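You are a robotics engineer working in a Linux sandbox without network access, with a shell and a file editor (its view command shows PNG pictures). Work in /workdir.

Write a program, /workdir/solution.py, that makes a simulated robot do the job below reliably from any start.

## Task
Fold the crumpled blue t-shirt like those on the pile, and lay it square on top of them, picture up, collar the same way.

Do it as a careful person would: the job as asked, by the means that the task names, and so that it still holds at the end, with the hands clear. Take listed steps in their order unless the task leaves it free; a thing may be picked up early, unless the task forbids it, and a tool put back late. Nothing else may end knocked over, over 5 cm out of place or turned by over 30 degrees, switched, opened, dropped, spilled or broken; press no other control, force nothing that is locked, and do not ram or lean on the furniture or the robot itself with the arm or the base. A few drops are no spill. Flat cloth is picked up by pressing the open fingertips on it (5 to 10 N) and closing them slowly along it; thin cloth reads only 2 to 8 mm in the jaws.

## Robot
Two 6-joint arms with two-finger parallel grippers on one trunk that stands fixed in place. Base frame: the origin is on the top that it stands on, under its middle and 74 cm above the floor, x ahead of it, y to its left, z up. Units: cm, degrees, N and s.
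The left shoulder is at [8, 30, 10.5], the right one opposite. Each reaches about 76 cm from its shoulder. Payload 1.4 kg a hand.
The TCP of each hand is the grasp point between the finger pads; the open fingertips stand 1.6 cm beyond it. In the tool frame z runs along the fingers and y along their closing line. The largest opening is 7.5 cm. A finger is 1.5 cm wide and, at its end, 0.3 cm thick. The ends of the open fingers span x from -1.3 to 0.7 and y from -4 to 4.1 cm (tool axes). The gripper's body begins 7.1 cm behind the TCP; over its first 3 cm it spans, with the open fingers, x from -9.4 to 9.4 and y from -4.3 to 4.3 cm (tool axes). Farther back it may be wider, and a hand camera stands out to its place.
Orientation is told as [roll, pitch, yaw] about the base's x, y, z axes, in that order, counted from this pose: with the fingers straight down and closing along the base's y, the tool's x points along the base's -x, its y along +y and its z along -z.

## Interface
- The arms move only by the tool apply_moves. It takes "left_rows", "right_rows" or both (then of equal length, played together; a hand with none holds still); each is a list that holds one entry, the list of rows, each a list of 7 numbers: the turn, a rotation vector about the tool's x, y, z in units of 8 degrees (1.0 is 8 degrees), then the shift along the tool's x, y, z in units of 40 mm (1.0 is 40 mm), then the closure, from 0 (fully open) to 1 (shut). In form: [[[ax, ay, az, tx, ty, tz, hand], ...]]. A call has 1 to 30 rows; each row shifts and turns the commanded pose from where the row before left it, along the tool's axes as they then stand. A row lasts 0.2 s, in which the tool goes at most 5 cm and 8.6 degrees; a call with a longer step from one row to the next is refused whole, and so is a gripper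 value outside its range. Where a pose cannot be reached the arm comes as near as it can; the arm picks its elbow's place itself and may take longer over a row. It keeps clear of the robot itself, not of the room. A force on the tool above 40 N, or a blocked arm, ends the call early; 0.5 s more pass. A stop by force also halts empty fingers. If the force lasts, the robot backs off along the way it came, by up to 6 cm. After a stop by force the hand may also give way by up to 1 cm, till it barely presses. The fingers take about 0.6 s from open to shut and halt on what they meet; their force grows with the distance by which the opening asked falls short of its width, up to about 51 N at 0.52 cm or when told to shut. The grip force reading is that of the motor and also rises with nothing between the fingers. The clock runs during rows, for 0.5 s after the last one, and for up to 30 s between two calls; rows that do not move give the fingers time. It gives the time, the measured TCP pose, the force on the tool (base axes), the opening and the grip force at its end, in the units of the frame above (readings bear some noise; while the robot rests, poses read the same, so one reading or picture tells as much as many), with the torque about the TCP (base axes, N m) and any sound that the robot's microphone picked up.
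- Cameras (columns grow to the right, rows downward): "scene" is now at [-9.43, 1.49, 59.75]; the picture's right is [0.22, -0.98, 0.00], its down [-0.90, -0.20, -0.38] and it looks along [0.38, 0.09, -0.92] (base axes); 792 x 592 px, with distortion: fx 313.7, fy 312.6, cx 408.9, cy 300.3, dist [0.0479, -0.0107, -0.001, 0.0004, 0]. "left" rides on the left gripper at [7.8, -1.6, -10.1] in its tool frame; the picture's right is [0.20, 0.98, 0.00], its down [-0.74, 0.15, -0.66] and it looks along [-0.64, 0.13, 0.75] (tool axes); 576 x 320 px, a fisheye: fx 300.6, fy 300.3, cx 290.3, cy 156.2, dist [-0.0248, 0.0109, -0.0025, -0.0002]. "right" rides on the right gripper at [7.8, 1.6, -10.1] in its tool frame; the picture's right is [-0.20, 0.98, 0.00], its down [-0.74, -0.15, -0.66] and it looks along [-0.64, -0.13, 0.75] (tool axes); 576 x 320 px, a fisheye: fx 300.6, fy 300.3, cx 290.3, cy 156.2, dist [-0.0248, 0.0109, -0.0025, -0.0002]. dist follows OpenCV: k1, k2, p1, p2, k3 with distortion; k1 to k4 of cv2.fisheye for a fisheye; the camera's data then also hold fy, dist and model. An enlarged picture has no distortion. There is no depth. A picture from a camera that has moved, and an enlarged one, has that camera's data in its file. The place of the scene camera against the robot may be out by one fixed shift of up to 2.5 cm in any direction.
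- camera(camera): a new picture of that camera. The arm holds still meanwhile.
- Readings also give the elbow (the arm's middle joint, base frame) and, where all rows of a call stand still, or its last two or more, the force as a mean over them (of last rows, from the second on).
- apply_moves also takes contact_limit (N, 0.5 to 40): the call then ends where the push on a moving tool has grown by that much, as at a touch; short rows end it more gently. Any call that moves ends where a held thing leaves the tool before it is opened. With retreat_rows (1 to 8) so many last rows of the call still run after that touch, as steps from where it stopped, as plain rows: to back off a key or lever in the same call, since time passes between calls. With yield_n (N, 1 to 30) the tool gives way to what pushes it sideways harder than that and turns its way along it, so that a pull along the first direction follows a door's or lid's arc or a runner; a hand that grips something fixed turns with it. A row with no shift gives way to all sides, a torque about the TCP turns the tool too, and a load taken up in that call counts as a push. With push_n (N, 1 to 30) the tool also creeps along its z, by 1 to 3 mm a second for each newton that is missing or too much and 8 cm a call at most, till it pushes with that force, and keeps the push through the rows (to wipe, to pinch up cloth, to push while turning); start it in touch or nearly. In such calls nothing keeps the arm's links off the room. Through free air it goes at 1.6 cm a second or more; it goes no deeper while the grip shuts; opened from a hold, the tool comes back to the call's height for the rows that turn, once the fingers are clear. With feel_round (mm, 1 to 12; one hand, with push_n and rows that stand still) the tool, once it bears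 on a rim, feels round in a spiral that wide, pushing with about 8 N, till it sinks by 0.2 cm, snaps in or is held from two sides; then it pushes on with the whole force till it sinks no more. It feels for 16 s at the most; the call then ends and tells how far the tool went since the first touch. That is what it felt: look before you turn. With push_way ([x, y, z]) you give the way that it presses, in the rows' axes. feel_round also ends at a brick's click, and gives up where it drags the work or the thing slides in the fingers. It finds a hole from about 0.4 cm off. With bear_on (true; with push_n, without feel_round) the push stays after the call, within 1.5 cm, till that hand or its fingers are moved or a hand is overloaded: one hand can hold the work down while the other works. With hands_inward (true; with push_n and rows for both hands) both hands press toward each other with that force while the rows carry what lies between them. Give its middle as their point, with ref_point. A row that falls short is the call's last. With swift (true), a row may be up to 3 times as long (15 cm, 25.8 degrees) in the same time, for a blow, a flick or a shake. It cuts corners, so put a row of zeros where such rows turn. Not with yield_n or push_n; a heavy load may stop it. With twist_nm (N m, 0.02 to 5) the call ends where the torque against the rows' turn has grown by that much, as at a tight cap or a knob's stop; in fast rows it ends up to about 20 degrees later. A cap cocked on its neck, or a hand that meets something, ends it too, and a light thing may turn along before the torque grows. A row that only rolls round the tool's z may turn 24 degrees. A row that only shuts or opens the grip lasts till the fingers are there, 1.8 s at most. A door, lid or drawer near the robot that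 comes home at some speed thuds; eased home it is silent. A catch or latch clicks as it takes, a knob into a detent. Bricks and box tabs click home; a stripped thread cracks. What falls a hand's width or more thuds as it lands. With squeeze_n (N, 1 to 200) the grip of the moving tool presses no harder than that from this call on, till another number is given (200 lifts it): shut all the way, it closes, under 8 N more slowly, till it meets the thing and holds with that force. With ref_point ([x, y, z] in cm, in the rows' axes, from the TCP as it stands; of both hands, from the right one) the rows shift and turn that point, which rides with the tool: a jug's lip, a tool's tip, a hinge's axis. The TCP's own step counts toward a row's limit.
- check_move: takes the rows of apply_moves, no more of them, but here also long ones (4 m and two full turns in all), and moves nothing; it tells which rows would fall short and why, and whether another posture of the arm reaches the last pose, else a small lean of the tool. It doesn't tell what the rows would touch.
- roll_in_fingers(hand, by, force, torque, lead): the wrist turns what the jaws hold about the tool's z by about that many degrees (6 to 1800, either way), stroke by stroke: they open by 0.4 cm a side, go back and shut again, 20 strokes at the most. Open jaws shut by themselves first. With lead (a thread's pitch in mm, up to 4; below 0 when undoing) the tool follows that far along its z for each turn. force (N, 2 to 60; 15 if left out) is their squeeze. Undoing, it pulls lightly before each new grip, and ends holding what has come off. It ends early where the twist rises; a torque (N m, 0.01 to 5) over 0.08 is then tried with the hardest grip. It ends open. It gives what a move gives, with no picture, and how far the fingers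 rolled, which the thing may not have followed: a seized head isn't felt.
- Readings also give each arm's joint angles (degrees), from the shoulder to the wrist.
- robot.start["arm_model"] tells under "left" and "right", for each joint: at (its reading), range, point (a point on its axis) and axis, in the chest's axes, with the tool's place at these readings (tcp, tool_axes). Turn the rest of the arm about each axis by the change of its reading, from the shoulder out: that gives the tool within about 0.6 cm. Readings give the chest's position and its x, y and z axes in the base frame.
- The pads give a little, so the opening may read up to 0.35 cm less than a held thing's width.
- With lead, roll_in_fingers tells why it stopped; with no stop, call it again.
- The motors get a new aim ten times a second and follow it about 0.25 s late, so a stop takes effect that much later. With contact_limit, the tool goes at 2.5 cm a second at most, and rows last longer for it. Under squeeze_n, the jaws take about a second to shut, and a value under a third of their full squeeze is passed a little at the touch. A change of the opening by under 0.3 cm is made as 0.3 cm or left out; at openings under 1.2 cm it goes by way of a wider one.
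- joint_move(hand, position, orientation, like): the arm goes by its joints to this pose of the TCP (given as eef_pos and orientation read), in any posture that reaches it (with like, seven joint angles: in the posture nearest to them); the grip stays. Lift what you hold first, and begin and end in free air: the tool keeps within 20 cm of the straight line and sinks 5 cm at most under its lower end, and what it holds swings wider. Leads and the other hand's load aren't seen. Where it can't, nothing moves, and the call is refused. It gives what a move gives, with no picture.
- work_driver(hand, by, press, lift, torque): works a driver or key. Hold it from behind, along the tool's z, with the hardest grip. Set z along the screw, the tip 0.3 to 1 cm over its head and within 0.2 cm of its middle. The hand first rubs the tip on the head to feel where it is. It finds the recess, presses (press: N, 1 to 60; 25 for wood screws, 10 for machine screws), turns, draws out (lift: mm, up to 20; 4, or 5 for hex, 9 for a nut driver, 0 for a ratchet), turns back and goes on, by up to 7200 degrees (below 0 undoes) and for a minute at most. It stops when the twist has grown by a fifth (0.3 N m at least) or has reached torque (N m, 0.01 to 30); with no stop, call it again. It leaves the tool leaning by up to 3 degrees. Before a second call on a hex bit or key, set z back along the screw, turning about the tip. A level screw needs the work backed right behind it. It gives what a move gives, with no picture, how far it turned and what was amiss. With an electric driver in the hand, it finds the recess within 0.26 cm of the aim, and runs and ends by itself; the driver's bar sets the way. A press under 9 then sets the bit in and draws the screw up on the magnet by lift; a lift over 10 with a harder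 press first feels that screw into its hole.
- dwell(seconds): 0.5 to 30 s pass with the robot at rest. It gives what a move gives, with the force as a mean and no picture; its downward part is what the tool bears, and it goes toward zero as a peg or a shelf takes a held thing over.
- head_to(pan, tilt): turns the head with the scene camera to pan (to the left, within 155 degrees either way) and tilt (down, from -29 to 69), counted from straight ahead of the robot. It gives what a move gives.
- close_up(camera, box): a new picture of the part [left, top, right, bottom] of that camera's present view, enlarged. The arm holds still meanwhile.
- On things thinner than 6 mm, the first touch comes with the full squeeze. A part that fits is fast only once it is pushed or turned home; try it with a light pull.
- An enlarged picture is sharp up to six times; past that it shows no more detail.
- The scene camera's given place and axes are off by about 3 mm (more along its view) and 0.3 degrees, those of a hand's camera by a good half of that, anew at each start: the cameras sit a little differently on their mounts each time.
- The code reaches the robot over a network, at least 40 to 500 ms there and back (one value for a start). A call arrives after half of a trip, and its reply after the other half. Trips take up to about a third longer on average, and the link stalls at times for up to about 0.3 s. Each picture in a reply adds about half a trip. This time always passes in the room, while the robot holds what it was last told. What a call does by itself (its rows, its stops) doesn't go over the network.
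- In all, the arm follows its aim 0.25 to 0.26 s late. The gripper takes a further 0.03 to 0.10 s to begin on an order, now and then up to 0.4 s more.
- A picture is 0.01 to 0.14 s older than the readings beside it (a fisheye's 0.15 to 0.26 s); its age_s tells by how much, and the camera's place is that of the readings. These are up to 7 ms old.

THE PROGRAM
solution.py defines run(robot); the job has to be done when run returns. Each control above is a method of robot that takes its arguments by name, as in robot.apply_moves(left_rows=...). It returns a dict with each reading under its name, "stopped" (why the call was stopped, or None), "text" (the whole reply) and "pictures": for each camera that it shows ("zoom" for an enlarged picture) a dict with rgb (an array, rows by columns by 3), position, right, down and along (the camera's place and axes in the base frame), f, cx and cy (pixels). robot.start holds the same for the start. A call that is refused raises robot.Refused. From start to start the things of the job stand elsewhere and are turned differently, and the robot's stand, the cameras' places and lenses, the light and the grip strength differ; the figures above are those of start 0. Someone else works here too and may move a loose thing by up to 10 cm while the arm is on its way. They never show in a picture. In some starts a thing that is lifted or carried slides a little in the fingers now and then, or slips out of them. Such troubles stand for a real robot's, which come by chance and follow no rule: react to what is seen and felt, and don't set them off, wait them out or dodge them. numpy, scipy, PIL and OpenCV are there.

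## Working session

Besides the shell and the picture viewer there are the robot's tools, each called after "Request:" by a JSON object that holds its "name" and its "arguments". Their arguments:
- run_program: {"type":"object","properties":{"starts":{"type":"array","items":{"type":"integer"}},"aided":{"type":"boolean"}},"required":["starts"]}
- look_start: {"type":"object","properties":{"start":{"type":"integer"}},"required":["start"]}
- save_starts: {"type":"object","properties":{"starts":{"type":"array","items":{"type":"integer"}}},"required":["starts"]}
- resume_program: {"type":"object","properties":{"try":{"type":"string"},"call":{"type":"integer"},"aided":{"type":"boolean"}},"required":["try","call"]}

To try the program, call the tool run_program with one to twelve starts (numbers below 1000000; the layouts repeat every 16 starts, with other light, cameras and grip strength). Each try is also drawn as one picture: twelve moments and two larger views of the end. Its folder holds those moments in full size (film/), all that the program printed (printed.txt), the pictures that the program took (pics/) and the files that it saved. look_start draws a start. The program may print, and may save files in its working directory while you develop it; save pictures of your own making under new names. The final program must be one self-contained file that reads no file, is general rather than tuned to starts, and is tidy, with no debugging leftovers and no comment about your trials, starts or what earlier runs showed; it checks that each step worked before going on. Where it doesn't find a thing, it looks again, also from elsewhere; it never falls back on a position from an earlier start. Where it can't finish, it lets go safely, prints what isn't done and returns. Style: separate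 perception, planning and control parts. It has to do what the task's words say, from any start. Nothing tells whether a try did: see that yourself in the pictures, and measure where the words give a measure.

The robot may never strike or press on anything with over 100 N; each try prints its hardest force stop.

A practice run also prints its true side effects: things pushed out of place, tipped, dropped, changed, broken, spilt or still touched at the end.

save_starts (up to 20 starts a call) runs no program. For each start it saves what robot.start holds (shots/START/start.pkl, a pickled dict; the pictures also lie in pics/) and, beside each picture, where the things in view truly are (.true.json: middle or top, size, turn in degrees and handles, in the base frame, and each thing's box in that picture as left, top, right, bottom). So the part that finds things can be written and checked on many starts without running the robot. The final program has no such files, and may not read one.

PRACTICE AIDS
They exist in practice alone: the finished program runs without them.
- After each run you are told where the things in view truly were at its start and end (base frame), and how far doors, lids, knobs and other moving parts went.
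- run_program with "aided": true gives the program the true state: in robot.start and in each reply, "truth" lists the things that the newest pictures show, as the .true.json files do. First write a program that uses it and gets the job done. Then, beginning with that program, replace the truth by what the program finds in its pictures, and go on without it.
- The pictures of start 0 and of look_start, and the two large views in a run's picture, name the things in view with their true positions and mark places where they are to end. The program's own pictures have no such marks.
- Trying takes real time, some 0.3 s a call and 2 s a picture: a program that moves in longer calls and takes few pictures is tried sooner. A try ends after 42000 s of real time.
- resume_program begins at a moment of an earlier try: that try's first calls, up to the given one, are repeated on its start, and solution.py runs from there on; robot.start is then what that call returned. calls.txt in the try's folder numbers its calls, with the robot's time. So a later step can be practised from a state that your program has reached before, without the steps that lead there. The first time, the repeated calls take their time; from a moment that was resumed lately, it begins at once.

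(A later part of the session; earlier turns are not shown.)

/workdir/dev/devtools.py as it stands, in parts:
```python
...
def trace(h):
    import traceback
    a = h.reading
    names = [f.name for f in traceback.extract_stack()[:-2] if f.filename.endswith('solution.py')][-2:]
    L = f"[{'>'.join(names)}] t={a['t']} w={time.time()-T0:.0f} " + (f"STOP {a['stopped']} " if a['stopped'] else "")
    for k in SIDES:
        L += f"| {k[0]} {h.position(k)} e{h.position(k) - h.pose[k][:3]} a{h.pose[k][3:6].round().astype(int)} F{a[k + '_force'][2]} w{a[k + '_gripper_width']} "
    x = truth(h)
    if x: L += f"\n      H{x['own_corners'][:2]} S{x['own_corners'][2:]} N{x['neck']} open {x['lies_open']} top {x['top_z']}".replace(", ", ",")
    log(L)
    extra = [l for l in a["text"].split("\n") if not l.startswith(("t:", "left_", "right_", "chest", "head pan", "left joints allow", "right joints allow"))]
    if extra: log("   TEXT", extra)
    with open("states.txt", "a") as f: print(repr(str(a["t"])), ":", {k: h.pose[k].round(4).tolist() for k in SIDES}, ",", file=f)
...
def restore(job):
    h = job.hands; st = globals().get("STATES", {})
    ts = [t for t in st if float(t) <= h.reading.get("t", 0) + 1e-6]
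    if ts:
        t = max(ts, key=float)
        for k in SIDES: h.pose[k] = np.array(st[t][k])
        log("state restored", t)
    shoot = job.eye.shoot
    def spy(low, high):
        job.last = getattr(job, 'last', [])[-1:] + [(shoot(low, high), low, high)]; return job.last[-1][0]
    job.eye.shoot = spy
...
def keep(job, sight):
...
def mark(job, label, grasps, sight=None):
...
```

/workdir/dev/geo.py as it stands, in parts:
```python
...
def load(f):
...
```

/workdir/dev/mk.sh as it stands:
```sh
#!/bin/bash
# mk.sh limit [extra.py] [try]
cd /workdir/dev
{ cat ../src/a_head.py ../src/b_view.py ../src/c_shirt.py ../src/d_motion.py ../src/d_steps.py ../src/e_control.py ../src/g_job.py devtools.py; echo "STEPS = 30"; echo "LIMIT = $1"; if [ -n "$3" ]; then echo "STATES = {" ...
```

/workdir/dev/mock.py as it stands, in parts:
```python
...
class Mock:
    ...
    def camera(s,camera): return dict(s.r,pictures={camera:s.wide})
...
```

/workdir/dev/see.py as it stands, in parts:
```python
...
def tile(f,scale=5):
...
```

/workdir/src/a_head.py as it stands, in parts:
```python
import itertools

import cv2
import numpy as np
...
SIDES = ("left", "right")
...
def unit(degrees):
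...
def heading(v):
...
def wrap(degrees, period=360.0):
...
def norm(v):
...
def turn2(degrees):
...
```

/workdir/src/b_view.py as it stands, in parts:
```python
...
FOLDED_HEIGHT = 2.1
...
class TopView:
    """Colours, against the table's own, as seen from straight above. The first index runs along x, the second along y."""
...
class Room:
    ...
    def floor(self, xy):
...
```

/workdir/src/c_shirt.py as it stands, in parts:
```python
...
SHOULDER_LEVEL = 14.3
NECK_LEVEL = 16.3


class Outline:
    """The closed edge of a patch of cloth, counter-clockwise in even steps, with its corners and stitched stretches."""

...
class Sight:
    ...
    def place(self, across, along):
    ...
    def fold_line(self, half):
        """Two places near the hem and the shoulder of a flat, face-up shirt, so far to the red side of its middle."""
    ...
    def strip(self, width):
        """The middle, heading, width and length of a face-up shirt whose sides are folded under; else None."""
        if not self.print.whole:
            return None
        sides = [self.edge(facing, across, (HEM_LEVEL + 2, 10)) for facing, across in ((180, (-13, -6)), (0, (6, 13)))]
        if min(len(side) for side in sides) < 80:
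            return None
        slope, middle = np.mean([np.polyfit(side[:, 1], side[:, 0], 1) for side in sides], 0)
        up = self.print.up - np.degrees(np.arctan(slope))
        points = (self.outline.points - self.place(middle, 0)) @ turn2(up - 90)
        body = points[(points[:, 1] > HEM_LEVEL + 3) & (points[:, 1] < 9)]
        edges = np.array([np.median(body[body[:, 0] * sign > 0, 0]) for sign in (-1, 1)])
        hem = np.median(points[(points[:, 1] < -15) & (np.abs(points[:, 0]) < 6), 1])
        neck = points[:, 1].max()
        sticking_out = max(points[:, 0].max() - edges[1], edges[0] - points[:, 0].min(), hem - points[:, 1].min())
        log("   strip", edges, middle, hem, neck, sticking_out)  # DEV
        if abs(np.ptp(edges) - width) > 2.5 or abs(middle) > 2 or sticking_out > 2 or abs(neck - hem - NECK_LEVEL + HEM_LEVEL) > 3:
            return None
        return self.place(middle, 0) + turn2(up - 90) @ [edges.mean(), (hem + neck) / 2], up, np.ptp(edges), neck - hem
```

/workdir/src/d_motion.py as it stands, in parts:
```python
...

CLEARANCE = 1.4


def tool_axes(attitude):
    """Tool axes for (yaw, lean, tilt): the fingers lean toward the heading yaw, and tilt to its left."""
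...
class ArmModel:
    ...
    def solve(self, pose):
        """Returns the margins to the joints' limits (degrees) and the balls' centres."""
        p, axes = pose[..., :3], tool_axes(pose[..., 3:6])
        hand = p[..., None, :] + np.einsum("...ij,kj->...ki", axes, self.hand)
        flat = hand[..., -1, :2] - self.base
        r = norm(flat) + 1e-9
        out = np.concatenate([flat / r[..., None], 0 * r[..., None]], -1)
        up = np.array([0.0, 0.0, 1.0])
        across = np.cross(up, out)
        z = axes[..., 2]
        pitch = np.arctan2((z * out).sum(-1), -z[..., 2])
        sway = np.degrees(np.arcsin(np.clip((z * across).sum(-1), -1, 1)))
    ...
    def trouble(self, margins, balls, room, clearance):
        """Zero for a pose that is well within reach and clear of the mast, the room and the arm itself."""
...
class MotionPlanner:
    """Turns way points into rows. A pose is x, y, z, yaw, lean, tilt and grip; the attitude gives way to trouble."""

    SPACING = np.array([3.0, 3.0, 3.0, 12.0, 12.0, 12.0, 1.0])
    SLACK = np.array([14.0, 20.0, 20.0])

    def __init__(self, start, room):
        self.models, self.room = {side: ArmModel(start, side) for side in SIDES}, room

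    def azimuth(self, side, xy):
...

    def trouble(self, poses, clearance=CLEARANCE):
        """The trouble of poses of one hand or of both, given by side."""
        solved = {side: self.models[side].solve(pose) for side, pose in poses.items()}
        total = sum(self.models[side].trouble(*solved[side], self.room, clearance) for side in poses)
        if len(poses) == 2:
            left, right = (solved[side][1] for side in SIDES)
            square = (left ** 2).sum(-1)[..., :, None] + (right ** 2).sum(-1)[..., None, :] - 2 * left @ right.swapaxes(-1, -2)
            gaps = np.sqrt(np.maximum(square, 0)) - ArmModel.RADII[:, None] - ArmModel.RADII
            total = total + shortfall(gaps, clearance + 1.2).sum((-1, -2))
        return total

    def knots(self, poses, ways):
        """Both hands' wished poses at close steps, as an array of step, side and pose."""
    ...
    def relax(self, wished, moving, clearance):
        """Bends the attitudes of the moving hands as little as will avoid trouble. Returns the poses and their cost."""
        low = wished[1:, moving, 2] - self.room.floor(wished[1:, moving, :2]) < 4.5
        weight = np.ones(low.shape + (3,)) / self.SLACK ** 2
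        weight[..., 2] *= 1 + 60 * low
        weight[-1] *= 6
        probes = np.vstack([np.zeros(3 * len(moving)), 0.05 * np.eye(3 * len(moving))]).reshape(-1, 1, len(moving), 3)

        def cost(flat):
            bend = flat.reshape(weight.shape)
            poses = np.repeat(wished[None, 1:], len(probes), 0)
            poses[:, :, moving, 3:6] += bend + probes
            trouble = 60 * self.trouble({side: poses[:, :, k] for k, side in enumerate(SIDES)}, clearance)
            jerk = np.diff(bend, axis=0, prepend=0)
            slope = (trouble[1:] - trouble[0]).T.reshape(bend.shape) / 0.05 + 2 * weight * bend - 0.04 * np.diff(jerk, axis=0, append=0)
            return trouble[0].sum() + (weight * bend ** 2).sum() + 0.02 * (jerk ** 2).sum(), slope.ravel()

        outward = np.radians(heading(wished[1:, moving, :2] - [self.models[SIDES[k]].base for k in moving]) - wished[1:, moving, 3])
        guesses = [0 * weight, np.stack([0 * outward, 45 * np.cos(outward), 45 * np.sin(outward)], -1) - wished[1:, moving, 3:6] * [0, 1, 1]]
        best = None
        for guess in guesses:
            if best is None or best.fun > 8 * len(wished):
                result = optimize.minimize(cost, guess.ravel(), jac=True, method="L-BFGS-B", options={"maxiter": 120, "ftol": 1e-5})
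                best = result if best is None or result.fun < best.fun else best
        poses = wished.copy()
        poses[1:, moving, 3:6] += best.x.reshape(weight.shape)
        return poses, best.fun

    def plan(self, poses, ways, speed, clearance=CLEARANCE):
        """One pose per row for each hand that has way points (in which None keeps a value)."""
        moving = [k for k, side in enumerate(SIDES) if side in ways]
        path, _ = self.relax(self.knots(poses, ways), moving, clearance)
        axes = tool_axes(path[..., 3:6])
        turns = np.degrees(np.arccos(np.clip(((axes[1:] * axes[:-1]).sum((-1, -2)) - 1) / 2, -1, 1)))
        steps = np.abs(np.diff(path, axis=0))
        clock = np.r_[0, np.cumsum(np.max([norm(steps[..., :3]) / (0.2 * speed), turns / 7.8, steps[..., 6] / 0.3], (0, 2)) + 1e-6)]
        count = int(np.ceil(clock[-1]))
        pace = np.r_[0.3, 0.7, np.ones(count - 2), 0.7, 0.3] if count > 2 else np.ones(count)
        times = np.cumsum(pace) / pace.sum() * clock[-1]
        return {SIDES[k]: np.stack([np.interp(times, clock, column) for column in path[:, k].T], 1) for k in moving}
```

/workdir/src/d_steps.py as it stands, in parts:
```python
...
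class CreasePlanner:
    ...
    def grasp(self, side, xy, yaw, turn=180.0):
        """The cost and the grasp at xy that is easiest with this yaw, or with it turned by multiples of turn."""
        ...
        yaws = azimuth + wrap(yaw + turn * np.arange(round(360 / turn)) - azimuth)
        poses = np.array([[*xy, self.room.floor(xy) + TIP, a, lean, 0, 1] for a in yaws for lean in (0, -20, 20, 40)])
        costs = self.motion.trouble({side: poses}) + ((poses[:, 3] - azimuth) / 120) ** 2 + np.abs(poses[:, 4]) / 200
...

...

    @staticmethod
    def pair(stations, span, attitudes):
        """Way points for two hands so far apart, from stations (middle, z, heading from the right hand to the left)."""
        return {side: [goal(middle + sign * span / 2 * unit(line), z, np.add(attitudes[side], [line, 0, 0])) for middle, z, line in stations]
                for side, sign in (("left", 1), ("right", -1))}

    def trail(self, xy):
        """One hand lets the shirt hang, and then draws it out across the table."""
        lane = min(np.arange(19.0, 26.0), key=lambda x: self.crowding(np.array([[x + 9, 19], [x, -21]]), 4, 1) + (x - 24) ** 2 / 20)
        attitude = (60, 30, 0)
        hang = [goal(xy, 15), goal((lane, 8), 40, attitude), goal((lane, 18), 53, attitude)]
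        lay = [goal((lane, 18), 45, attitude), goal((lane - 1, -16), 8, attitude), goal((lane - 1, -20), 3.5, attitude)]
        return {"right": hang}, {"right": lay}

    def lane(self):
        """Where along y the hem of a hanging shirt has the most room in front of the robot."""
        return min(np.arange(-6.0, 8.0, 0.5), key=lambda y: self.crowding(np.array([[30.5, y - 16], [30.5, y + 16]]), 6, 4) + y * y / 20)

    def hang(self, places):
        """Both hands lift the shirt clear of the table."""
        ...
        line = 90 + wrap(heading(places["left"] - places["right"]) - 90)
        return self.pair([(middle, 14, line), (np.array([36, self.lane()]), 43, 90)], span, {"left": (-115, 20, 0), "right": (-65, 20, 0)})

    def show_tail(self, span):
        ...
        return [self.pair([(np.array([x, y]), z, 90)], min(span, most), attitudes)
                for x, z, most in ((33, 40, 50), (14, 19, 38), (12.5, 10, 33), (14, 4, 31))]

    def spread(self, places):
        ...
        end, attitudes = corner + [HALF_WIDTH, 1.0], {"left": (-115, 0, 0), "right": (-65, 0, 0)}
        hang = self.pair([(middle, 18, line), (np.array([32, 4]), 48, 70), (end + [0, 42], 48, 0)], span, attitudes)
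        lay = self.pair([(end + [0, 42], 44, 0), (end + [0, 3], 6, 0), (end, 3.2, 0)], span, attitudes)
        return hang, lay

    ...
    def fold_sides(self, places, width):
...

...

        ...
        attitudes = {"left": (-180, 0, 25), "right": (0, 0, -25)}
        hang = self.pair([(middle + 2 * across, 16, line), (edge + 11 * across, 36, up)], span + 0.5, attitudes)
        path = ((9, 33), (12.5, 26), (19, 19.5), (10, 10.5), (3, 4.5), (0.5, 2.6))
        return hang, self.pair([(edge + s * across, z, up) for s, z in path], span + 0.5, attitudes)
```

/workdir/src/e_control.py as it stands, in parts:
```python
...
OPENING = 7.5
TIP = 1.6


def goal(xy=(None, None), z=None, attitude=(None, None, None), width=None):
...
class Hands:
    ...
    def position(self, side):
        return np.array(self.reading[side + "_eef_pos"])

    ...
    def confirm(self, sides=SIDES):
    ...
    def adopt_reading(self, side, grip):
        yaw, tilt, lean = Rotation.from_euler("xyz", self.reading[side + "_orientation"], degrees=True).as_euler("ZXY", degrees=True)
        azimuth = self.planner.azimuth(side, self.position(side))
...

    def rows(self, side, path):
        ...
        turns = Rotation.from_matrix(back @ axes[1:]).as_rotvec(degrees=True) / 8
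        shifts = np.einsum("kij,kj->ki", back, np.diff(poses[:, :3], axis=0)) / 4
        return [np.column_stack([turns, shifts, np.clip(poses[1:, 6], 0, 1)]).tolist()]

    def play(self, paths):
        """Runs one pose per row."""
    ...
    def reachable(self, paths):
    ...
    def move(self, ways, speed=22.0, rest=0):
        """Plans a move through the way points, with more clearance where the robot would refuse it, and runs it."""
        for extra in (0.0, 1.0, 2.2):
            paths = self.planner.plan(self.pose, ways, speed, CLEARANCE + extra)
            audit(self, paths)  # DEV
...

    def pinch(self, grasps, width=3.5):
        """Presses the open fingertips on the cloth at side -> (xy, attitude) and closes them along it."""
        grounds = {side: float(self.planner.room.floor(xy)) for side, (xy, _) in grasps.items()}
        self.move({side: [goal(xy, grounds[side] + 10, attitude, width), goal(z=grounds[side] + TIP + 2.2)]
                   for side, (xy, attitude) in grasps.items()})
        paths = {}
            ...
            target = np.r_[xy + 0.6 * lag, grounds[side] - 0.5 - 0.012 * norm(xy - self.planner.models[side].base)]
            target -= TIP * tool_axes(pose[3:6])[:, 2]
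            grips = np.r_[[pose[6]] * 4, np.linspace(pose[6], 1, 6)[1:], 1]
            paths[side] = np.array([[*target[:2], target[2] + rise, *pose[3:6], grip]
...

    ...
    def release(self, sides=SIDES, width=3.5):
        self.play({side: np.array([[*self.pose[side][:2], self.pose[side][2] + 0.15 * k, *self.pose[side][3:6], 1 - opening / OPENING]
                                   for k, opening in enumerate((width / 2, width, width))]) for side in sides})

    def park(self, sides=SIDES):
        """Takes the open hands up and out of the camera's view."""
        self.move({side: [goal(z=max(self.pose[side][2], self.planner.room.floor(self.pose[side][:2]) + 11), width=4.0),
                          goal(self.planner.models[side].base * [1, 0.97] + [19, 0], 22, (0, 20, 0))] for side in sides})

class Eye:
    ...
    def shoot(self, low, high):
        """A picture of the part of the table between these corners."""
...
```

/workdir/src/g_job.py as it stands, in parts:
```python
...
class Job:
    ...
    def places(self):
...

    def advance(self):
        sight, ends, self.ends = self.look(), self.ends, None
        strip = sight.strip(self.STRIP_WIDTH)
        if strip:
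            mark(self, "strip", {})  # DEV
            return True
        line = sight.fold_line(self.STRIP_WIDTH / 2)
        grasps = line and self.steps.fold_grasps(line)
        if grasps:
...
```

View /workdir/pics/t.png

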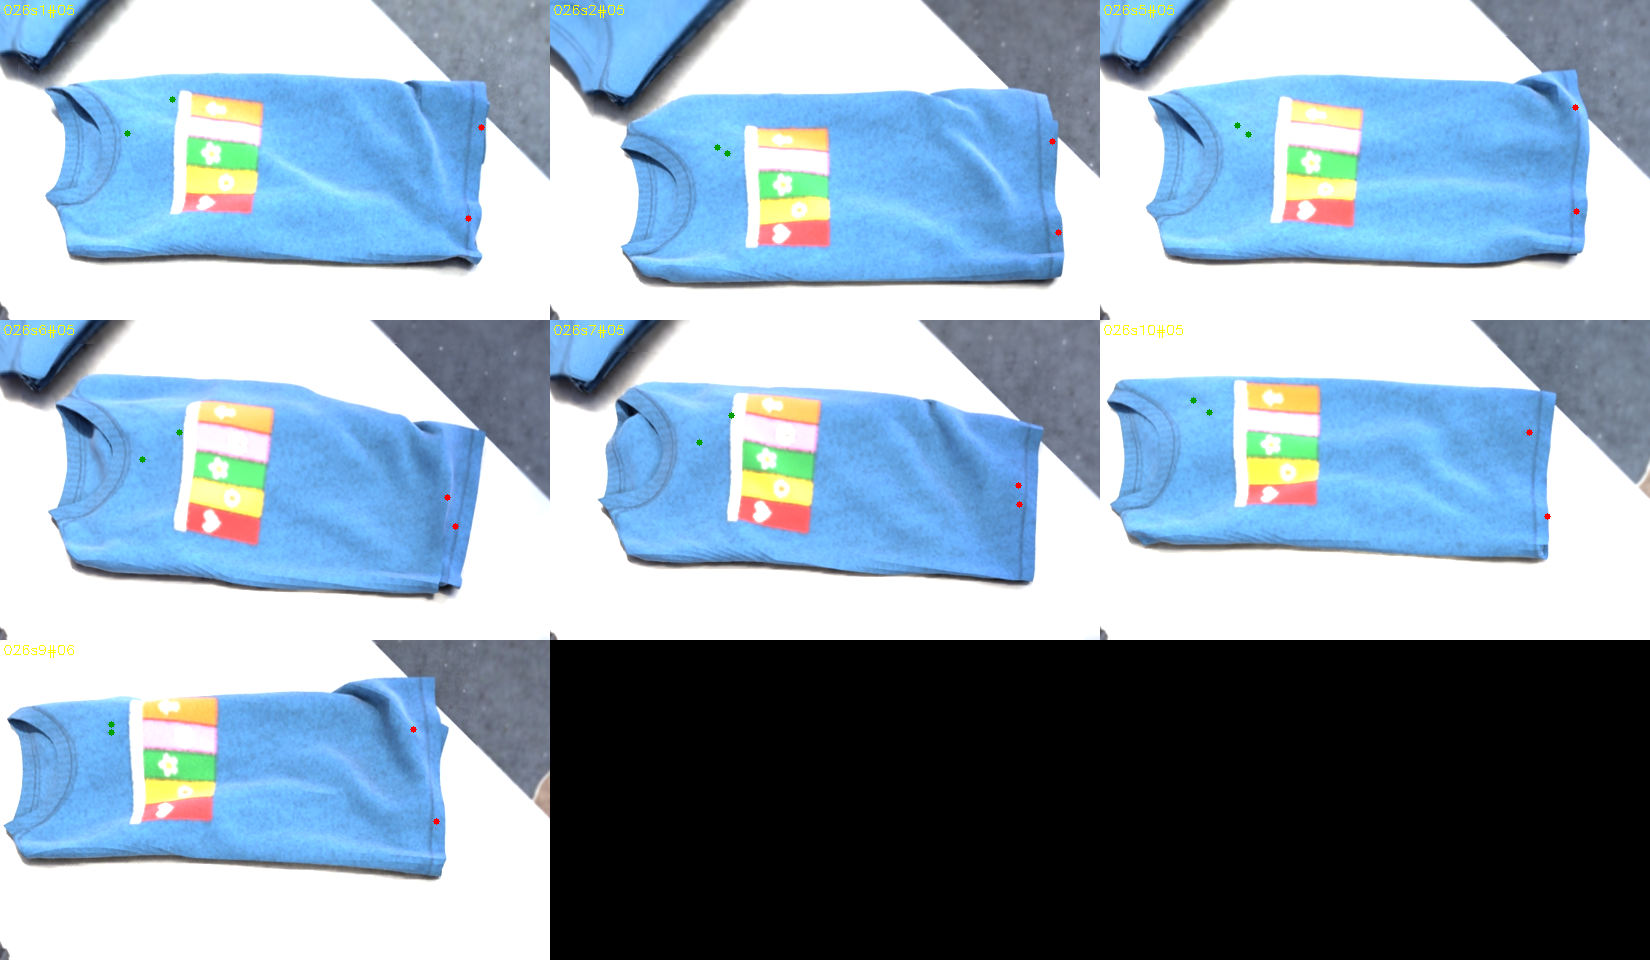

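```bash
cd /workdir && python3 - <<'EOF'
import pickle
d=pickle.load(open('runs/026_start2/look05.pkl','rb')); print(d['truth']); print(d['pile'])
EOF
cat shots/2/pics/000_scene.true.json | head -c 1800; echo; tail -30 runs/026_start2/log.txt | cut -c1-220; tail -8 runs/026_start2/calls.txt | cut -c1-150
```

```text
{'name': 'blue t-shirt', 'centre': [22.8, 1.9, 0.9], 'corners': [[14.3, 20.5, 1.8], [14.0, -20.9, 1.5], [33.1, -20.0, -0.8], [28.8, 21.6, 1.7]], 'top_z': 2.7, 'own_corners': [[18.7, -20.9, 0.2], [27.8, -20.3, 0.2], [26.6, 12.2, 0.5], [27.2, 13.2, 1.6]], 'lies_open': 0.54, 'neck': [22.3, 21.2, 0.2]}
{'up': np.float64(135.87382306688835), 'axes': array([[ 0.69624082, -0.71780828],
       [ 0.71780828,  0.69624082]]), 'height': 4.2, 'print_centre': array([46.39621285, 17.75752267]), 'centre': array([42.97988931, 21.62917497]), 'size': array([18.08158585, 22.59355348]), 'shadow': array([[ -0.70710678,   0.70710678,   4.5254834 ],
       [ -0.19611614,   0.98058068, -26.04422275],
       [ -0.31622777,   0.9486833 , -19.60612149],
       [ -0.31622777,  -0.9486833 ,  23.14787247],
       [ -0.5547002 ,  -0.83205029,  32.7827816 ],
       [  0.70710678,  -0.70710678, -27.43574311],
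       [  0.17888544,  -0.98386991,   0.89442719],
       [ -1.        ,   0.        ,  31.8       ],
       [ -0.9486833 ,   0.31622777,  22.76839915],
       [  0.73715414,   0.67572463, -58.874044  ],
       [  0.74329415,   0.66896473, -59.04728698],
       [  0.        ,   1.        , -35.6       ],
       [  0.4472136 ,   0.89442719, -52.14510524],
       [  0.70710678,   0.70710678, -58.12417741],
       [  0.6571352 ,   0.75377273, -56.78034682],
       [ -0.89442719,  -0.4472136 ,  38.46036921],
       [ -0.70113995,  -0.71302368,  38.11824592],
       [ -0.70710678,  -0.70710678,  38.18376618],
       [  0.6       ,  -0.8       , -21.16      ],
       [  0.4472136 ,  -0.89442719, -12.79030883],
       [  1.        ,  -0.        , -59.        ],
       [  0.9486833 ,   0.31622777, -62.92932544],
       [  0.83205029,   0.5547002 , -61.51625176],
       [  0.89442719,   0.4472136 , -62.69934609],
       [  0.89442719,  -0.4472136 , -43.20083333],
       [  0.81373347,  -0.58123819, -35.64152604],
       [  0.75257669,  -0.65850461, -30.70512914],
       [  0.78086881,  -0.62469505, -32.89019425]])}
{"time_s": 0.0, "things": [{"name": "blue t-shirt", "centre": [15.9, -4.8, 2.4], "corners": [[13.7, 6.7, 0.2], [7.1, -13.2, 2.7], [16.3, -17.7, 1.3], [24.6, 1.3, 1.2]], "top_z": 6.8, "own_corners": [[14.4, -7.5, 0.1], [16.8, -6.7, 0.1], [17.5, 0.4, 0.1], [20.7, -11.5, 0.7]], "lies_open": 0.23, "neck": [11.5, -0.7, 1.0], "box": [300, 250, 427, 356]}, {"name": "folded blue t-shirt", "centre": [42.7, 21.7, 3.1], "size": [18.9, 22.9, 2.1], "yaw": 46.0, "tilt": 0, "foot_top_z": [2.1, 4.2], "box": [105, 179, 245, 292]}, {"name": "folded blue t-shirt", "centre": [43.3, 22.2, 1.0], "size": [18.9, 22.9, 2.1], "yaw": 44.0, "tilt": 0, "foot_top_z": [-0.2, 2.2], "box": [167, 206,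 249, 294]}]}
[let_go>release] t=72.5 w=926 | l [ 42.4 -20.1   3.3] e[ 0.  -0.1 -0.2] a[-98  46   1] F-0.1 w3.5 | r [ 19.7 -19.9   3.3] e[ 0.   0.1 -0.2] a[-65   0   0] F-0.5 w3.46 
      H[[17.8,-20.4,0.1],[36.1,-14.7,-14.0]] S[[48.5,9.8,1.4],[16.6,9.4,0.1]] N[32.6,18.5,1.9] open 0.74 top 7.6
[park>move] t=76.8 w=932 | l [25.2 29.2 21.6] e[ 0.2  0.1 -0.4] a[ 0 20  0] F-0.6 w4.09 | r [ 24.7 -29.1  21.5] e[-0.3  0.  -0.5] a[ 0 20  0] F-0.6 w4.09 
      H[[17.8,-20.4,0.1],[36.0,-14.7,-14.0]] S[[48.5,9.8,1.4],[16.6,9.4,0.1]] N[32.6,18.5,1.9] open 0.74 top 7.6
== 4 sides {'right': (array([ 20.9, -20.1]), array([84.9,  0. ,  0. ])), 'left': (array([24.3, 17.6]), array([-95.1,   0. ,   0. ]))} t 76.8
[pinch>move] t=81.1 w=938 | l [24.4 17.4  4.2] e[ 0.1 -0.1  0.4] a[-95   0   0] F1.6 w4.39 | r [ 20.9 -20.1   3.9] e[0.  0.1 0.1] a[85  0  0] F1.1 w4.39 
      H[[17.8,-20.4,0.1],[36.0,-14.7,-14.0]] S[[48.5,9.8,1.4],[16.6,9.4,0.1]] N[32.6,18.5,1.9] open 0.74 top 7.6
[fold_sides>pinch] t=83.7 w=973 | l [24.2 17.6  1.7] e[-0.1 -0.1  0.8] a[-95   0   0] F7.6 w0.43 | r [ 21.1 -20.2   1.8] e[ 0.2 -0.   0.9] a[85  0  0] F11.5 w0.66 
      H[[17.5,-22.0,0.6],[35.8,-15.7,-13.2]] S[[48.6,9.7,1.3],[16.6,9.4,0.1]] N[31.0,18.5,2.2] open 0.71 top 7.4
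[fold_sides>move] t=88.2 w=1035 | l [24.  19.4 35.6] e[ 0.  -0.2 -0.4] a[-96  17  45] F-1.4 w0.4 | r [ 23.9 -18.7  35.4] e[-0.1  0.  -0.6] a[ 95  14 -47] F-1.8 w0.3 
      H[[25.1,-20.7,29.0],[27.5,-20.3,11.0]] S[[28.4,12.7,3.8],[23.3,13.4,20.4]] N[24.7,20.5,27.6] open 0.17 top 36.0
   audit trouble 13.2 at row 26 of 32
   CHECK left hand would fall short: row 24, 25, 26, 27, 28, 29 (row 24: the arm would meet the robot's body; short by 0.2 cm and 7.0 degrees; another posture of the arm reaches the last pose)
   audit trouble 21.1 at row 25 of 31
   CHECK left hand would fall short: row 24, 25, 26, 27, 28, 29 (row 24: the arm would meet the robot's body; short by 0.2 cm and 8.0 degrees; another posture of the arm reaches the last pose)
right hand would fall short: row 24, 25, 26, 27, 28, 29 (row 24: the arm would meet the robot's body; short by 0.2 cm and 8.0 degrees; another posture of the arm reaches the last pose)
   audit trouble 12.6 at row 25 of 32
   CHECK left hand would fall short: row 23, 24, 25, 26, 27, 28, 29, 30 (row 23: the arm would meet the robot's body; short by 0.1 cm and 4.0 degrees; another posture of the arm reaches the last pose)
right hand would fall short: row 23, 24, 25, 26, 27, 28, 29, 30 (row 23: the arm would meet the robot's body; short by 0.1 cm and 5.0 degrees; another posture of the arm reaches the last pose)
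[fold_sides>move] t=96.0 w=1128 | l [14.4 19.2  3.4] e[ 0.8 -0.4  0.7] a[-53 -13  21] F0.3 w0.4 | r [ 14.3 -18.5   3.3] e[0.7 0.2 0.6] a[ 58 -11 -23] F0.1 w0.3 
      H[[18.6,-21.1,0.2],[27.8,-20.3,0.2]] S[[26.5,12.3,0.5],[27.1,13.2,1.6]] N[21.6,21.4,0.3] open 0.53 top 3.6
   TEXT ["left hand out of reach, approached as far as the arm can: row 25 (row 25: the arm would meet the robot's body; short by 0.1 cm and 4.0 degrees)", "right hand out of reach, approached as far as the arm can: row 
SETBACK a pose was out of reach
[let_go>release] t=97.3 w=1146 | l [14.4 19.5  3.4] e[-0.1  0.2 -0.3] a[-93 -13   3] F-0.3 w3.5 | r [ 14.3 -18.7   3.3] e[-0.  -0.2 -0.3] a[ 98 -11  -6] F-0.1 w3.5 
      H[[18.7,-20.9,0.2],[27.8,-20.3,0.2]] S[[26.6,12.2,0.5],[27.2,13.2,1.6]] N[22.3,21.2,0.2] open 0.54 top 2.7
   audit trouble 0.7 at row 0 of 17
[park>move] t=101.6 w=1158 | l [24.4 29.1 21.8] e[-0.6 -0.  -0.2] a[ 0 20  0] F-1.6 w4.03 | r [ 24.5 -29.1  21.8] e[-0.5  0.  -0.2] a[ 0 20  0] F-1.3 w4.03 
      H[[18.7,-20.9,0.2],[27.8,-20.3,0.2]] S[[26.6,12.2,0.5],[27.2,13.2,1.6]] N[22.3,21.2,0.2] open 0.54 top 2.7
   strip [-9.3  9.3] -0.06626673490007473 -26.885129327737907 16.491308143406727 0.5869921985642961
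== 5 strip {} t 101.6
49 89.6 s check_move
50 90.4 s check_move
51 96.0 s apply_moves
52 97.3 s apply_moves
53 97.6 s check_move
54 101.6 s apply_moves
55 101.6 s close_up
56 101.9 s close_up
```

```bash
cd /workdir && cp -r src src_026 && python3 - <<'EOF'
import re
def sub(f,a,b,n=1):
    s=open('src/'+f).read(); assert s.count(a)>=1,(f,a); open('src/'+f,'w').write(s.replace(a,b) if n==0 else s.replace(a,b,n))
# fingertip convention
sub('d_motion.py','CLEARANCE = 1.4\n','CLEARANCE = 1.4\nTIP = 1.6\n')
sub('d_motion.py','''        p, axes = pose[..., :3], tool_axes(pose[..., 3:6])
        hand = p[..., None, :] + np.einsum("...ij,kj->...ki", axes, self.hand)''','''        p, axes = pose[..., :3], tool_axes(pose[..., 3:6])
        hand = p[..., None, :] + np.einsum("...ij,kj->...ki", axes, self.hand - [0, 0, TIP])''')
sub('d_motion.py','A pose is x, y, z, yaw, lean, tilt and grip; the attitude gives way to trouble.','A pose is the fingertips\' x, y, z, and yaw, lean, tilt and grip; the attitude gives way.')
sub('d_motion.py',':2]) < 4.5',':2]) < 2.9')
sub('e_control.py','TIP = 1.6\n','')
sub('e_control.py','''        return np.array(self.reading[side + "_eef_pos"])''','''        return self.reading[side + "_eef_pos"] + self.rotation(side).apply([0, 0, -TIP])

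    def rotation(self, side):
        return Rotation.from_euler("xyz", self.reading[side + "_orientation"], degrees=True)''')
sub('e_control.py','''Rotation.from_euler("xyz", self.reading[side + "_orientation"], degrees=True).as_euler("ZXY", degrees=True)''','''self.rotation(side).as_euler("ZXY", degrees=True)''')
sub('e_control.py','np.diff(poses[:, :3], axis=0)) / 4','np.diff(poses[:, :3] - TIP * axes[:, :, 2], axis=0)) / 4')
sub('e_control.py','goal(xy, grounds[side] + 10, attitude, width), goal(z=grounds[side] + TIP + 2.2)','goal(xy, grounds[side] + 8.5, attitude, width), goal(z=grounds[side] + 2.4)')
sub('e_control.py','            target -= TIP * tool_axes(pose[3:6])[:, 2]\n','')
sub('e_control.py',':2]) + 11), width=4.0)',':2]) + 9.5), width=4.0)')
sub('e_control.py','[19, 0], 22, (0, 20, 0)','[19.5, 0], 20.5, (0, 20, 0)')
sub('d_steps.py','self.room.floor(xy) + TIP, a','self.room.floor(xy), a')
sub('d_steps.py','[goal(xy, 15), goal((lane, 8), 40, attitude), goal((lane, 18), 53, attitude)]','[goal(xy, 13.5), goal((lane, 8), 38.5, attitude), goal((lane, 18.5), 51.5, attitude)]')
sub('d_steps.py','[goal((lane, 18), 45, attitude), goal((lane - 1, -16), 8, attitude), goal((lane - 1, -20), 3.5, attitude)]','[goal((lane, 18.5), 43.5, attitude), goal((lane - 1, -15.5), 6.5, attitude), goal((lane - 1, -19.5), 2.1, attitude)]')
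sub('d_steps.py','[(middle, 14, line), (np.array([36, self.lane()]), 43, 90)]','[(middle, 12.5, line), (np.array([36.5, self.lane()]), 41.5, 90)]')
sub('d_steps.py','((33, 40, 50), (14, 19, 38), (12.5, 10, 33), (14, 4, 31))','((33.3, 38.5, 50), (14.3, 17.5, 38), (12.8, 8.5, 33), (14.3, 2.5, 31))')
sub('d_steps.py','[(middle, 18, line), (np.array([32, 4]), 48, 70), (end + [0, 42], 48, 0)]','[(middle, 16.5, line), (np.array([32, 4]), 47, 70), (end + [0, 42], 47, 0)]')
sub('d_steps.py','[(end + [0, 42], 44, 0), (end + [0, 3], 6, 0), (end, 3.2, 0)]','[(end + [0, 42], 43, 0), (end + [0, 3], 4.6, 0), (end, 1.8, 0)]')
sub('d_steps.py','[(middle + 2 * across, 16, line), (edge + 11 * across, 36, up)], span + 0.5','[(middle + 2 * across, 14.5, line), (edge + 11.5 * across, 34.5, up)], span')
sub('d_steps.py','((9, 33), (12.5, 26), (19, 19.5), (10, 10.5), (3, 4.5), (0.5, 2.6))','((10.5, 31.5), (14.3, 24.3), (20.3, 18.5), (10.5, 9.2), (3, 3.0), (0.5, 1.1))')
sub('d_steps.py','for s, z in path], span + 0.5, attitudes)','for s, z in path], span, attitudes)')
s=open('src/d_steps.py').read()
s+='''
    @staticmethod
    def waist_grasps(strip):
        """Both hands' grasps on the line along which a strip is folded in half."""
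        across = (strip.width / 2 - P["inset"]) * unit(strip.up - 90)
        return {"right": (strip.waist - across, (strip.up - 90, P["rlean"], 0)), "left": (strip.waist + across, (strip.up - 90, P["llean"], 0))}

    def stack(self, places):
        """Lifts a strip by its waist, and lays the two hanging halves on the pile with the collar's half on top."""
        span, middle = norm(places["left"] - places["right"]), (places["left"] + places["right"]) / 2
        line, pile = heading(places["left"] - places["right"]), self.room.pile
        attitudes, turned = {"left": (0, P["llean"], 0), "right": (0, P["rlean"], 0)}, line + wrap(pile.up - 90 - line)

        def over_pile(path):
            return [(pile.centre + v * unit(pile.up), pile.height + z, turned) for v, z in path]

        lift = self.pair([(middle, P["lift"], line)], span, attitudes)
        return lift, self.pair(over_pile(P["carry"]), span, attitudes), self.pair(over_pile(P["lay"]), span, attitudes)
'''
open('src/d_steps.py','w').write(s)
# strip as a class
s=open('src/c_shirt.py').read()
s=s.replace('''        return self.place(middle, 0) + turn2(up - 90) @ [edges.mean(), (hem + neck) / 2], up, np.ptp(edges), neck - hem''','''        return Strip(self.place(middle, 0) + turn2(up - 90) @ [edges.mean(), WAIST_LEVEL], up, np.ptp(edges))''')
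s=s.replace('''NECK_LEVEL = 16.3
''','''NECK_LEVEL = 16.3
WAIST_LEVEL = -6.5

Strip = namedtuple("Strip", "waist up width")
''')
open('src/c_shirt.py','w').write(s)
sub('a_head.py','import itertools\n','import itertools\nfrom collections import namedtuple\n')
sub('g_job.py','''        if strip:
            mark(self, "strip", {})  # DEV
            return True
''','''        if strip:
            self.stack(strip)
            mark(self, "done", {}, self.look_at_pile())  # DEV
            return True
''')
sub('g_job.py','''    def advance(self):''','''    def stack(self, strip):
        grasps = self.steps.waist_grasps(strip)
        mark(self, "strip", grasps)  # DEV
        self.hands.pinch(grasps, P["open"])
        lift, carry, lay = self.steps.stack({side: xy for side, (xy, _) in grasps.items()})
        self.hands.move(lift, speed=P["vlift"], rest=2)
        snap(self)  # DEV
        self.hands.confirm()
        self.hands.move(carry, speed=P["vcarry"], rest=3)
        snap(self)  # DEV
        self.hands.confirm()
        self.hands.move(self.hands.steadied(lay), speed=P["vlay"])
        snap(self)  # DEV
        self.hands.release(width=P["release"])
        snap(self)  # DEV
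        away = -5 * unit(self.room.pile.up)
        self.hands.move({side: [goal(xy + away, self.hands.pose[side][2] + 1)] for side, xy in self.places().items()}, speed=10)
        self.hands.park()

    def look_at_pile(self):
        low, high = self.room.pile.centre - 22, self.room.pile.centre + 22
        self.eye.shoot(*self.AREA)  # DEV
        view = TopView(self.eye.shoot(low, high), self.room.table, low, high, 10, self.room.pile.height + FOLDED_HEIGHT)
        keep(self, None)  # DEV
        return view

    def advance(self):''')
sub('g_job.py','sight.fold_line(self.STRIP_WIDTH / 2)','sight.fold_line(self.STRIP_WIDTH / 2 - 0.7)')
sub('e_control.py','''    def pinch(self''','''    def steadied(self, ways):
        """The way points, shifted against the present lag of the hands."""
        lags = {side: np.clip(self.pose[side][:3] - self.position(side), -2, 2) for side in ways}
        return {side: [(*(point[:3] + lags[side]), *point[3:]) for point in way] for side, way in ways.items()}

    def pinch(self''')
s=open('dev/devtools.py').read()
s=s.replace('''        for k in SIDES: h.pose[k] = np.array(st[t][k])
''','''        for k in SIDES:
            h.pose[k] = np.array(st[t][k])
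            if globals().get("OLD_TCP"): h.pose[k][:3] += TIP * tool_axes(h.pose[k][3:6])[:, 2]
''')
s+='''
def snap(job):
    if P.get("snap", 1):
        xy = (job.hands.pose["left"][:2] + job.hands.pose["right"][:2]) / 2
        job.hands.robot.camera(camera="scene")
P = dict(inset=2.2, rlean=42, llean=-10, open=7.0, lift=24, carry=[(13, 24)], lay=[(13, 21.5), (-6, 3.5), (-8.8, 2.0)], vlift=14, vcarry=16, vlay=11, release=3.0)
'''
s=s.replace('''N{x['neck']} open''','''N{x['neck']} C{x['corners']} open''').replace("""L += f"\\n      H{x['own_corners'][:2]} S{x['own_corners'][2:]} N{x['neck']} C{x['corners']} open""","""L += f"\\n      H{x['own_corners'][:2]} S{x['own_corners'][2:]} N{x['neck']} open""")
open('dev/devtools.py','w').write(s)
EOF
echo "OLD_TCP = True" > dev/x.py; dev/mk.sh 10 x.py 026_start2; ls runs/026_start2/pics | tail -4;  sed -n 1,8p runs/026_start2/calls.txt; python3 dev/mock.py 2 $(ls runs/026_start2/pics/*zoom.png | tail -2 | head -1)
```

```text
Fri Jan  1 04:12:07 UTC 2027
069_zoom.json
069_zoom.png
070_zoom.json
070_zoom.png
1 0.1 s check_move
2 2.6 s apply_moves
3 4.0 s head_to
4 4.0 s camera
5 4.1 s close_up
6 4.4 s close_up
7 4.5 s close_up
8 4.8 s close_up
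[park>move] t=2.4 w=0 | l [25.5 29.1 20.5] a[ 0 20  0] w4.0 | r [ 25.5 -29.1  20.5] a[ 0 20  0] w4.0 
   TEXT ['']
   strip [-9.3  9.3] -0.09221552471200489 -26.808213777290494 16.36224226388957 0.5833203244612726
== 1 strip {'right': (array([16.2, -0.4]), array([ 0.7, 42. ,  0. ])), 'left': (array([30.3, -0.3]), array([  0.7, -10. ,   0. ]))} t 2.4
[pinch>move] t=5.4 w=1 | l [30.3 -0.3  2.4] a[  1 -10   0] w7.0 | r [16.2 -0.4  2.4] a[-10  29   0] w7.0 
   TEXT ['']
[stack>pinch] t=8.2 w=1 | l [30.3 -0.3 -1. ] a[  1 -10   0] w0.3 | r [16.2 -0.4 -0.9] a[-10  29   0] w0.3 
   TEXT ['']
   audit trouble 2.2 at row 0 of 11
[stack>move] t=11.6 w=1 | l [30.3 -0.3 24. ] a[  6   2 -26] w0.3 | r [16.2 -0.4 24. ] a[ 9 49  6] w0.3 
   TEXT ['']
[stack>move] t=15.8 w=2 | l [38.6 35.8 28.2] a[ 51  13 -31] w0.3 | r [28.7 25.6 28.2] a[49 61  6] w0.3 
   TEXT ['']
[stack>move] t=20.2 w=3 | l [54.2 20.6  6.2] a[44 11 -2] w0.3 | r [44.4 10.4  6.2] a[43 53  0] w0.3 
   TEXT ['']
[stack>release] t=21.6 w=3 | l [54.2 20.6  6.5] a[44 11 -2] w3.0 | r [44.4 10.4  6.5] a[43 53  0] w3.0 
   TEXT ['']
[stack>move] t=23.4 w=3 | l [57.8 17.1  7.5] a[ 43  16 -10] w3.0 | r [48.   6.9  7.5] a[43 53  0] w3.0 
   TEXT ['']
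[park>move] t=26.8 w=3 | l [25.5 29.1 20.5] a[ 0 20  0] w4.0 | r [ 25.5 -29.1  20.5] a[ 0 20  0] w4.0 
   TEXT ['']
== 2 done {} t 26.8
```

Request:
{"name": "resume_program", "arguments": {"try": "026_start2", "call": 54, "aided": true}}

```text
start 2: the program ran to its end; ended at 116 s after 16 calls; force stops 0; side effects: none; picture: runs/027_start2/film.png
truly, at the start (base frame, cm): blue t-shirt middle [15.9, -4.8, 2.4], its own corners (two of the hem, then the upper outer ends) [[14.4, -7.5, 0.1], [16.8, -6.7, 0.1], [17.5, 0.4, 0.1], [20.7, -11.5, 0.7]], the middle of its top edge [11.5, -0.7, 1.0], 23% lying open; folded blue t-shirt middle [42.7, 21.7, 3.1], turned 46.0 degrees; folded blue t-shirt middle [43.3, 22.2, 1.0], turned 44.0 degrees
truly, at the end (base frame, cm): blue t-shirt middle [23.0, 1.7, 0.9], its own corners (two of the hem, then the upper outer ends) [[18.8, -19.3, 0.2], [28.4, -18.6, 0.2], [26.9, 11.0, 0.5], [27.5, 12.0, 1.7]], the middle of its top edge [22.8, 19.8, 0.2], 50% lying open; folded blue t-shirt middle [42.7, 21.7, 3.1], turned 46.0 degrees; folded blue t-shirt middle [43.3, 22.2, 1.0], turned 44.0 degrees
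```

```bash
cd /workdir; cut -c1-220 runs/027_start2/log.txt; ls runs/027_start2/pics | tail
```

```text
state restored 101.6
[park>move] t=102.4 w=610 | l [25.  29.1 20.4] e[-0.5  0.  -0.1] a[ 0 20  0] F-1.0 w4.03 | r [ 25.  -29.1  20.3] e[-0.5  0.  -0.2] a[ 0 20  0] F-1.3 w4.03 
      H[[18.7,-20.9,0.2],[27.8,-20.3,0.2]] S[[26.6,12.2,0.5],[27.2,13.2,1.6]] N[22.3,21.2,0.2] open 0.54 top 2.7
   strip [-9.3  9.3] -0.06690376208404114 -26.883713947554664 16.4781383118946 0.5871035099575757
== 1 strip {'right': (array([16.1, -0.4]), array([ 0.6, 42. ,  0. ])), 'left': (array([30.4, -0.3]), array([  0.6, -10. ,   0. ]))} t 102.4
[pinch>move] t=108.4 w=621 | l [30.6  0.4  2.8] e[0.2 0.6 0.4] a[  1 -10   0] F0.6 w7.1 | r [16.3 -0.5  2.5] e[ 0.1 -0.1  0.1] a[-11  29   0] F1.2 w7.1 
      H[[18.7,-20.9,0.2],[27.8,-20.3,0.2]] S[[26.6,12.2,0.5],[27.2,13.2,1.6]] N[22.3,21.2,0.2] open 0.54 top 2.7
[stack>pinch] t=109.9 w=632 | l [30.6 -0.1  0.6] e[0.4 0.5 1.5] a[  1 -10   0] F4.9 w7.1 | r [16.3 -0.3  1. ] e[0.3 0.  1.9] a[-11  29   0] F9.6 w7.03 
      H[[18.6,-20.9,0.2],[27.8,-20.2,0.2]] S[[26.6,12.2,0.5],[27.2,13.1,1.5]] N[22.4,21.2,0.2] open 0.54 top 2.7
   TEXT ["right hand out of reach, approached as far as the arm can: row 2 (row 2: the arm would meet the robot's body; short by 0.3 cm and 0.0 degrees)"]
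SETBACK a pose was out of reach
[let_go>release] t=112.2 w=652 | l [30.5 -0.3  0.5] e[-0.1 -0.1 -0.3] a[ 1 -9  0] F3.0 w3.46 | r [16.5  0.2  1. ] e[ 0.2  0.6 -0.4] a[-11  30   0] F4.4 w3.5 
      H[[18.8,-19.3,0.2],[28.4,-18.6,0.2]] S[[26.9,11.0,0.5],[27.5,12.0,1.7]] N[22.8,19.8,0.2] open 0.5 top 2.9
[park>move] t=115.5 w=663 | l [25.8 28.8 20.1] e[ 0.3 -0.3 -0.4] a[ 0 20  0] F0.4 w4.09 | r [ 25.3 -29.1  19.5] e[-0.2 -0.1 -1. ] a[ 0 20  0] F-2.5 w3.8 
      H[[18.8,-19.3,0.2],[28.4,-18.6,0.2]] S[[26.9,11.0,0.5],[27.5,12.0,1.7]] N[22.8,19.8,0.2] open 0.5 top 3.1
== 2 end {} t 115.5
075_zoom.json
075_zoom.png
076_zoom.json
076_zoom.png
077_zoom.json
077_zoom.png
085_zoom.json
085_zoom.png
086_zoom.json
086_zoom.png
```

```bash
cd /workdir && cat > dev/ed.py <<'EOF'
def sub(f,a,b,n=1):
    p='/workdir/'+(f if '/' in f else 'src/'+f); s=open(p).read(); assert s.count(a)>=1,(f,a); open(p,'w').write(s.replace(a,b) if n==0 else s.replace(a,b,n))
def redef(f,name,new,indent='    '):
    import re
    p='/workdir/'+(f if '/' in f else 'src/'+f); s=open(p).read()
    m=re.search(r'^(%s@staticmethod\n)?%sdef %s\(.*?(?=^\n*(%s(def |@)|class |def |# ==)|\Z)'%(indent,indent,name,indent),s,re.S|re.M); assert m,name
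    open(p,'w').write(s[:m.start()]+(new.strip('\n')+'\n' if new.strip() else '')+(s[m.end():] if new.strip() else s[m.end():].lstrip('\n')))
EOF
python3 - <<'EOF'
exec(open('/workdir/dev/ed.py').read())
sub('d_motion.py','''    def plan(self''','''    def settle(self, poses, goals, clearance):
        """The poses nearest to these goals that are free of trouble."""
        wished = self.knots(poses, {side: [point] for side, point in goals.items()})[-1]
        settled = self.relax(np.array([wished] * 4), [k for k, side in enumerate(SIDES) if side in goals], clearance)[0][-1]
        return {side: settled[k] for k, side in enumerate(SIDES) if side in goals}

    def plan(self''')
redef('e_control.py','pinch','''
    def pinch(self, grasps, width):
        """Presses the open fingertips on the cloth at side -> (xy, attitude) and closes them along it."""
        goals = {side: goal(xy, self.planner.room.floor(xy) - 0.5 - 0.012 * norm(xy - self.planner.models[side].base), attitude, width)
                 for side, (xy, attitude) in grasps.items()}
        for clearance in CLEARANCES:
            pressed = self.planner.settle(self.pose, goals, clearance)
            self.move({side: [pose + [0, 0, rise, 0, 0, 0, 0] for rise in (9.5, 3.4)] for side, pose in pressed.items()})
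            paths = {side: np.tile(pose, (10, 1)) for side, pose in pressed.items()}
            for side, path in paths.items():
                path[:, :2] += 0.6 * np.clip(self.lag(side)[:2], -0.8, 0.8)
                path[:4, 2] += 1.6, 0.7, 0.2, 0.1
                path[3:9, 6], path[9, 6] = np.linspace(path[0, 6], 1, 6), 1
            if self.reachable(paths):
                break
        self.play(paths)
        self.confirm(grasps)
''')
sub('e_control.py','''        for extra in (0.0, 1.0, 2.2):
            paths = self.planner.plan(self.pose, ways, speed, CLEARANCE + extra)''','''        for clearance in CLEARANCES:
            paths = self.planner.plan(self.pose, ways, speed, clearance)''')
sub('e_control.py','''np.clip(self.pose[side][:3] - self.position(side), -2, 2) for''','''np.clip(self.lag(side), -2, 2) for''')
sub('e_control.py','''    def rotation(self''','''    def lag(self, side):
        return self.pose[side][:3] - self.position(side)

    def rotation(self''')
sub('d_motion.py','CLEARANCE = 1.4\n','CLEARANCES = 1.4, 2.4, 3.6\n')
sub('d_motion.py','def trouble(self, poses, clearance=CLEARANCE)','def trouble(self, poses, clearance=CLEARANCES[0])')
sub('d_motion.py','speed, clearance=CLEARANCE)','speed, clearance)')
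sub('e_control.py','''*self.pose[side][3:6], 1 - opening / OPENING]''','''*self.pose[side][3:6], min(self.pose[side][6], 1 - opening / OPENING)]''')
EOF
echo "OLD_TCP = True" > dev/x.py; dev/mk.sh 10 x.py 026_start2; python3 dev/mock.py 2 $(ls runs/026_start2/pics/*zoom.png | tail -2 | head -1) | grep -v TEXT
```

```text
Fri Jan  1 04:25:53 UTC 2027
[park>move] t=2.4 w=0 | l [25.5 29.1 20.5] a[ 0 20  0] w4.0 | r [ 25.5 -29.1  20.5] a[ 0 20  0] w4.0 
   strip [-9.3  9.3] -0.09221552471200489 -26.808213777290494 16.36224226388957 0.5833203244612726
== 1 strip {'right': (array([16.2, -0.4]), array([ 0.7, 42. ,  0. ])), 'left': (array([30.3, -0.3]), array([  0.7, -10. ,   0. ]))} t 2.4
[pinch>move] t=5.4 w=1 | l [30.3 -0.3  2.4] a[  1 -11   0] w7.0 | r [16.2 -0.4  2.5] a[-8 18  0] w7.0 
[stack>pinch] t=8.2 w=1 | l [30.3 -0.3 -1. ] a[  1 -11   0] w0.3 | r [16.2 -0.4 -0.9] a[-8 18  0] w0.3 
[stack>move] t=11.6 w=2 | l [30.3 -0.3 24. ] a[  5   2 -27] w0.3 | r [16.2 -0.4 24. ] a[ 9 48  6] w0.3 
[stack>move] t=15.8 w=2 | l [38.6 35.8 28.2] a[ 50  16 -28] w0.3 | r [28.7 25.6 28.2] a[50 61  6] w0.3 
[stack>move] t=20.2 w=3 | l [54.2 20.6  6.2] a[45 11 -2] w0.3 | r [44.4 10.4  6.2] a[44 54 -1] w0.3 
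[stack>release] t=21.6 w=3 | l [54.2 20.6  6.5] a[45 11 -2] w3.0 | r [44.4 10.4  6.5] a[44 54 -1] w3.0 
[stack>move] t=23.4 w=3 | l [57.8 17.1  7.5] a[ 45  16 -11] w3.0 | r [48.   6.9  7.5] a[44 54 -1] w3.0 
[park>move] t=26.8 w=3 | l [25.5 29.1 20.5] a[ 0 20  0] w4.0 | r [ 25.5 -29.1  20.5] a[ 0 20  0] w4.0 
== 2 done {} t 26.8
```

Request:
{"name": "resume_program", "arguments": {"try": "026_start2", "call": 54, "aided": true}}

```text
start 2: the program crashed; ended at 141 s after 26 calls; force stops 0; side effects: none; picture: runs/028_start2/film.png
truly, at the start (base frame, cm): blue t-shirt middle [15.9, -4.8, 2.4], its own corners (two of the hem, then the upper outer ends) [[14.4, -7.5, 0.1], [16.8, -6.7, 0.1], [17.5, 0.4, 0.1], [20.7, -11.5, 0.7]], the middle of its top edge [11.5, -0.7, 1.0], 23% lying open; folded blue t-shirt middle [42.7, 21.7, 3.1], turned 46.0 degrees; folded blue t-shirt middle [43.3, 22.2, 1.0], turned 44.0 degrees
truly, at the end (base frame, cm): blue t-shirt middle [43.2, 21.0, 5.5], its own corners (two of the hem, then the upper outer ends) [[33.7, 21.5, 5.1], [43.6, 31.6, 4.7], [40.4, 27.5, 5.7], [39.9, 26.3, 4.7]], the middle of its top edge [34.4, 29.2, 4.3], 32% lying open; folded blue t-shirt middle [42.7, 21.6, 3.1], turned 46.0 degrees; folded blue t-shirt middle [43.3, 22.2, 1.0], turned 44.0 degrees
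Traceback (most recent call last):
  File "solution.py", line 991, in run
    mark(job, "end", {}, job.look())  # DEV
                         ~~~~~~~~^^
  File "solution.py", line 868, in look
    raise Setback("the shirt is not in view")
<run_path>.Setback: the shirt is not in view
```

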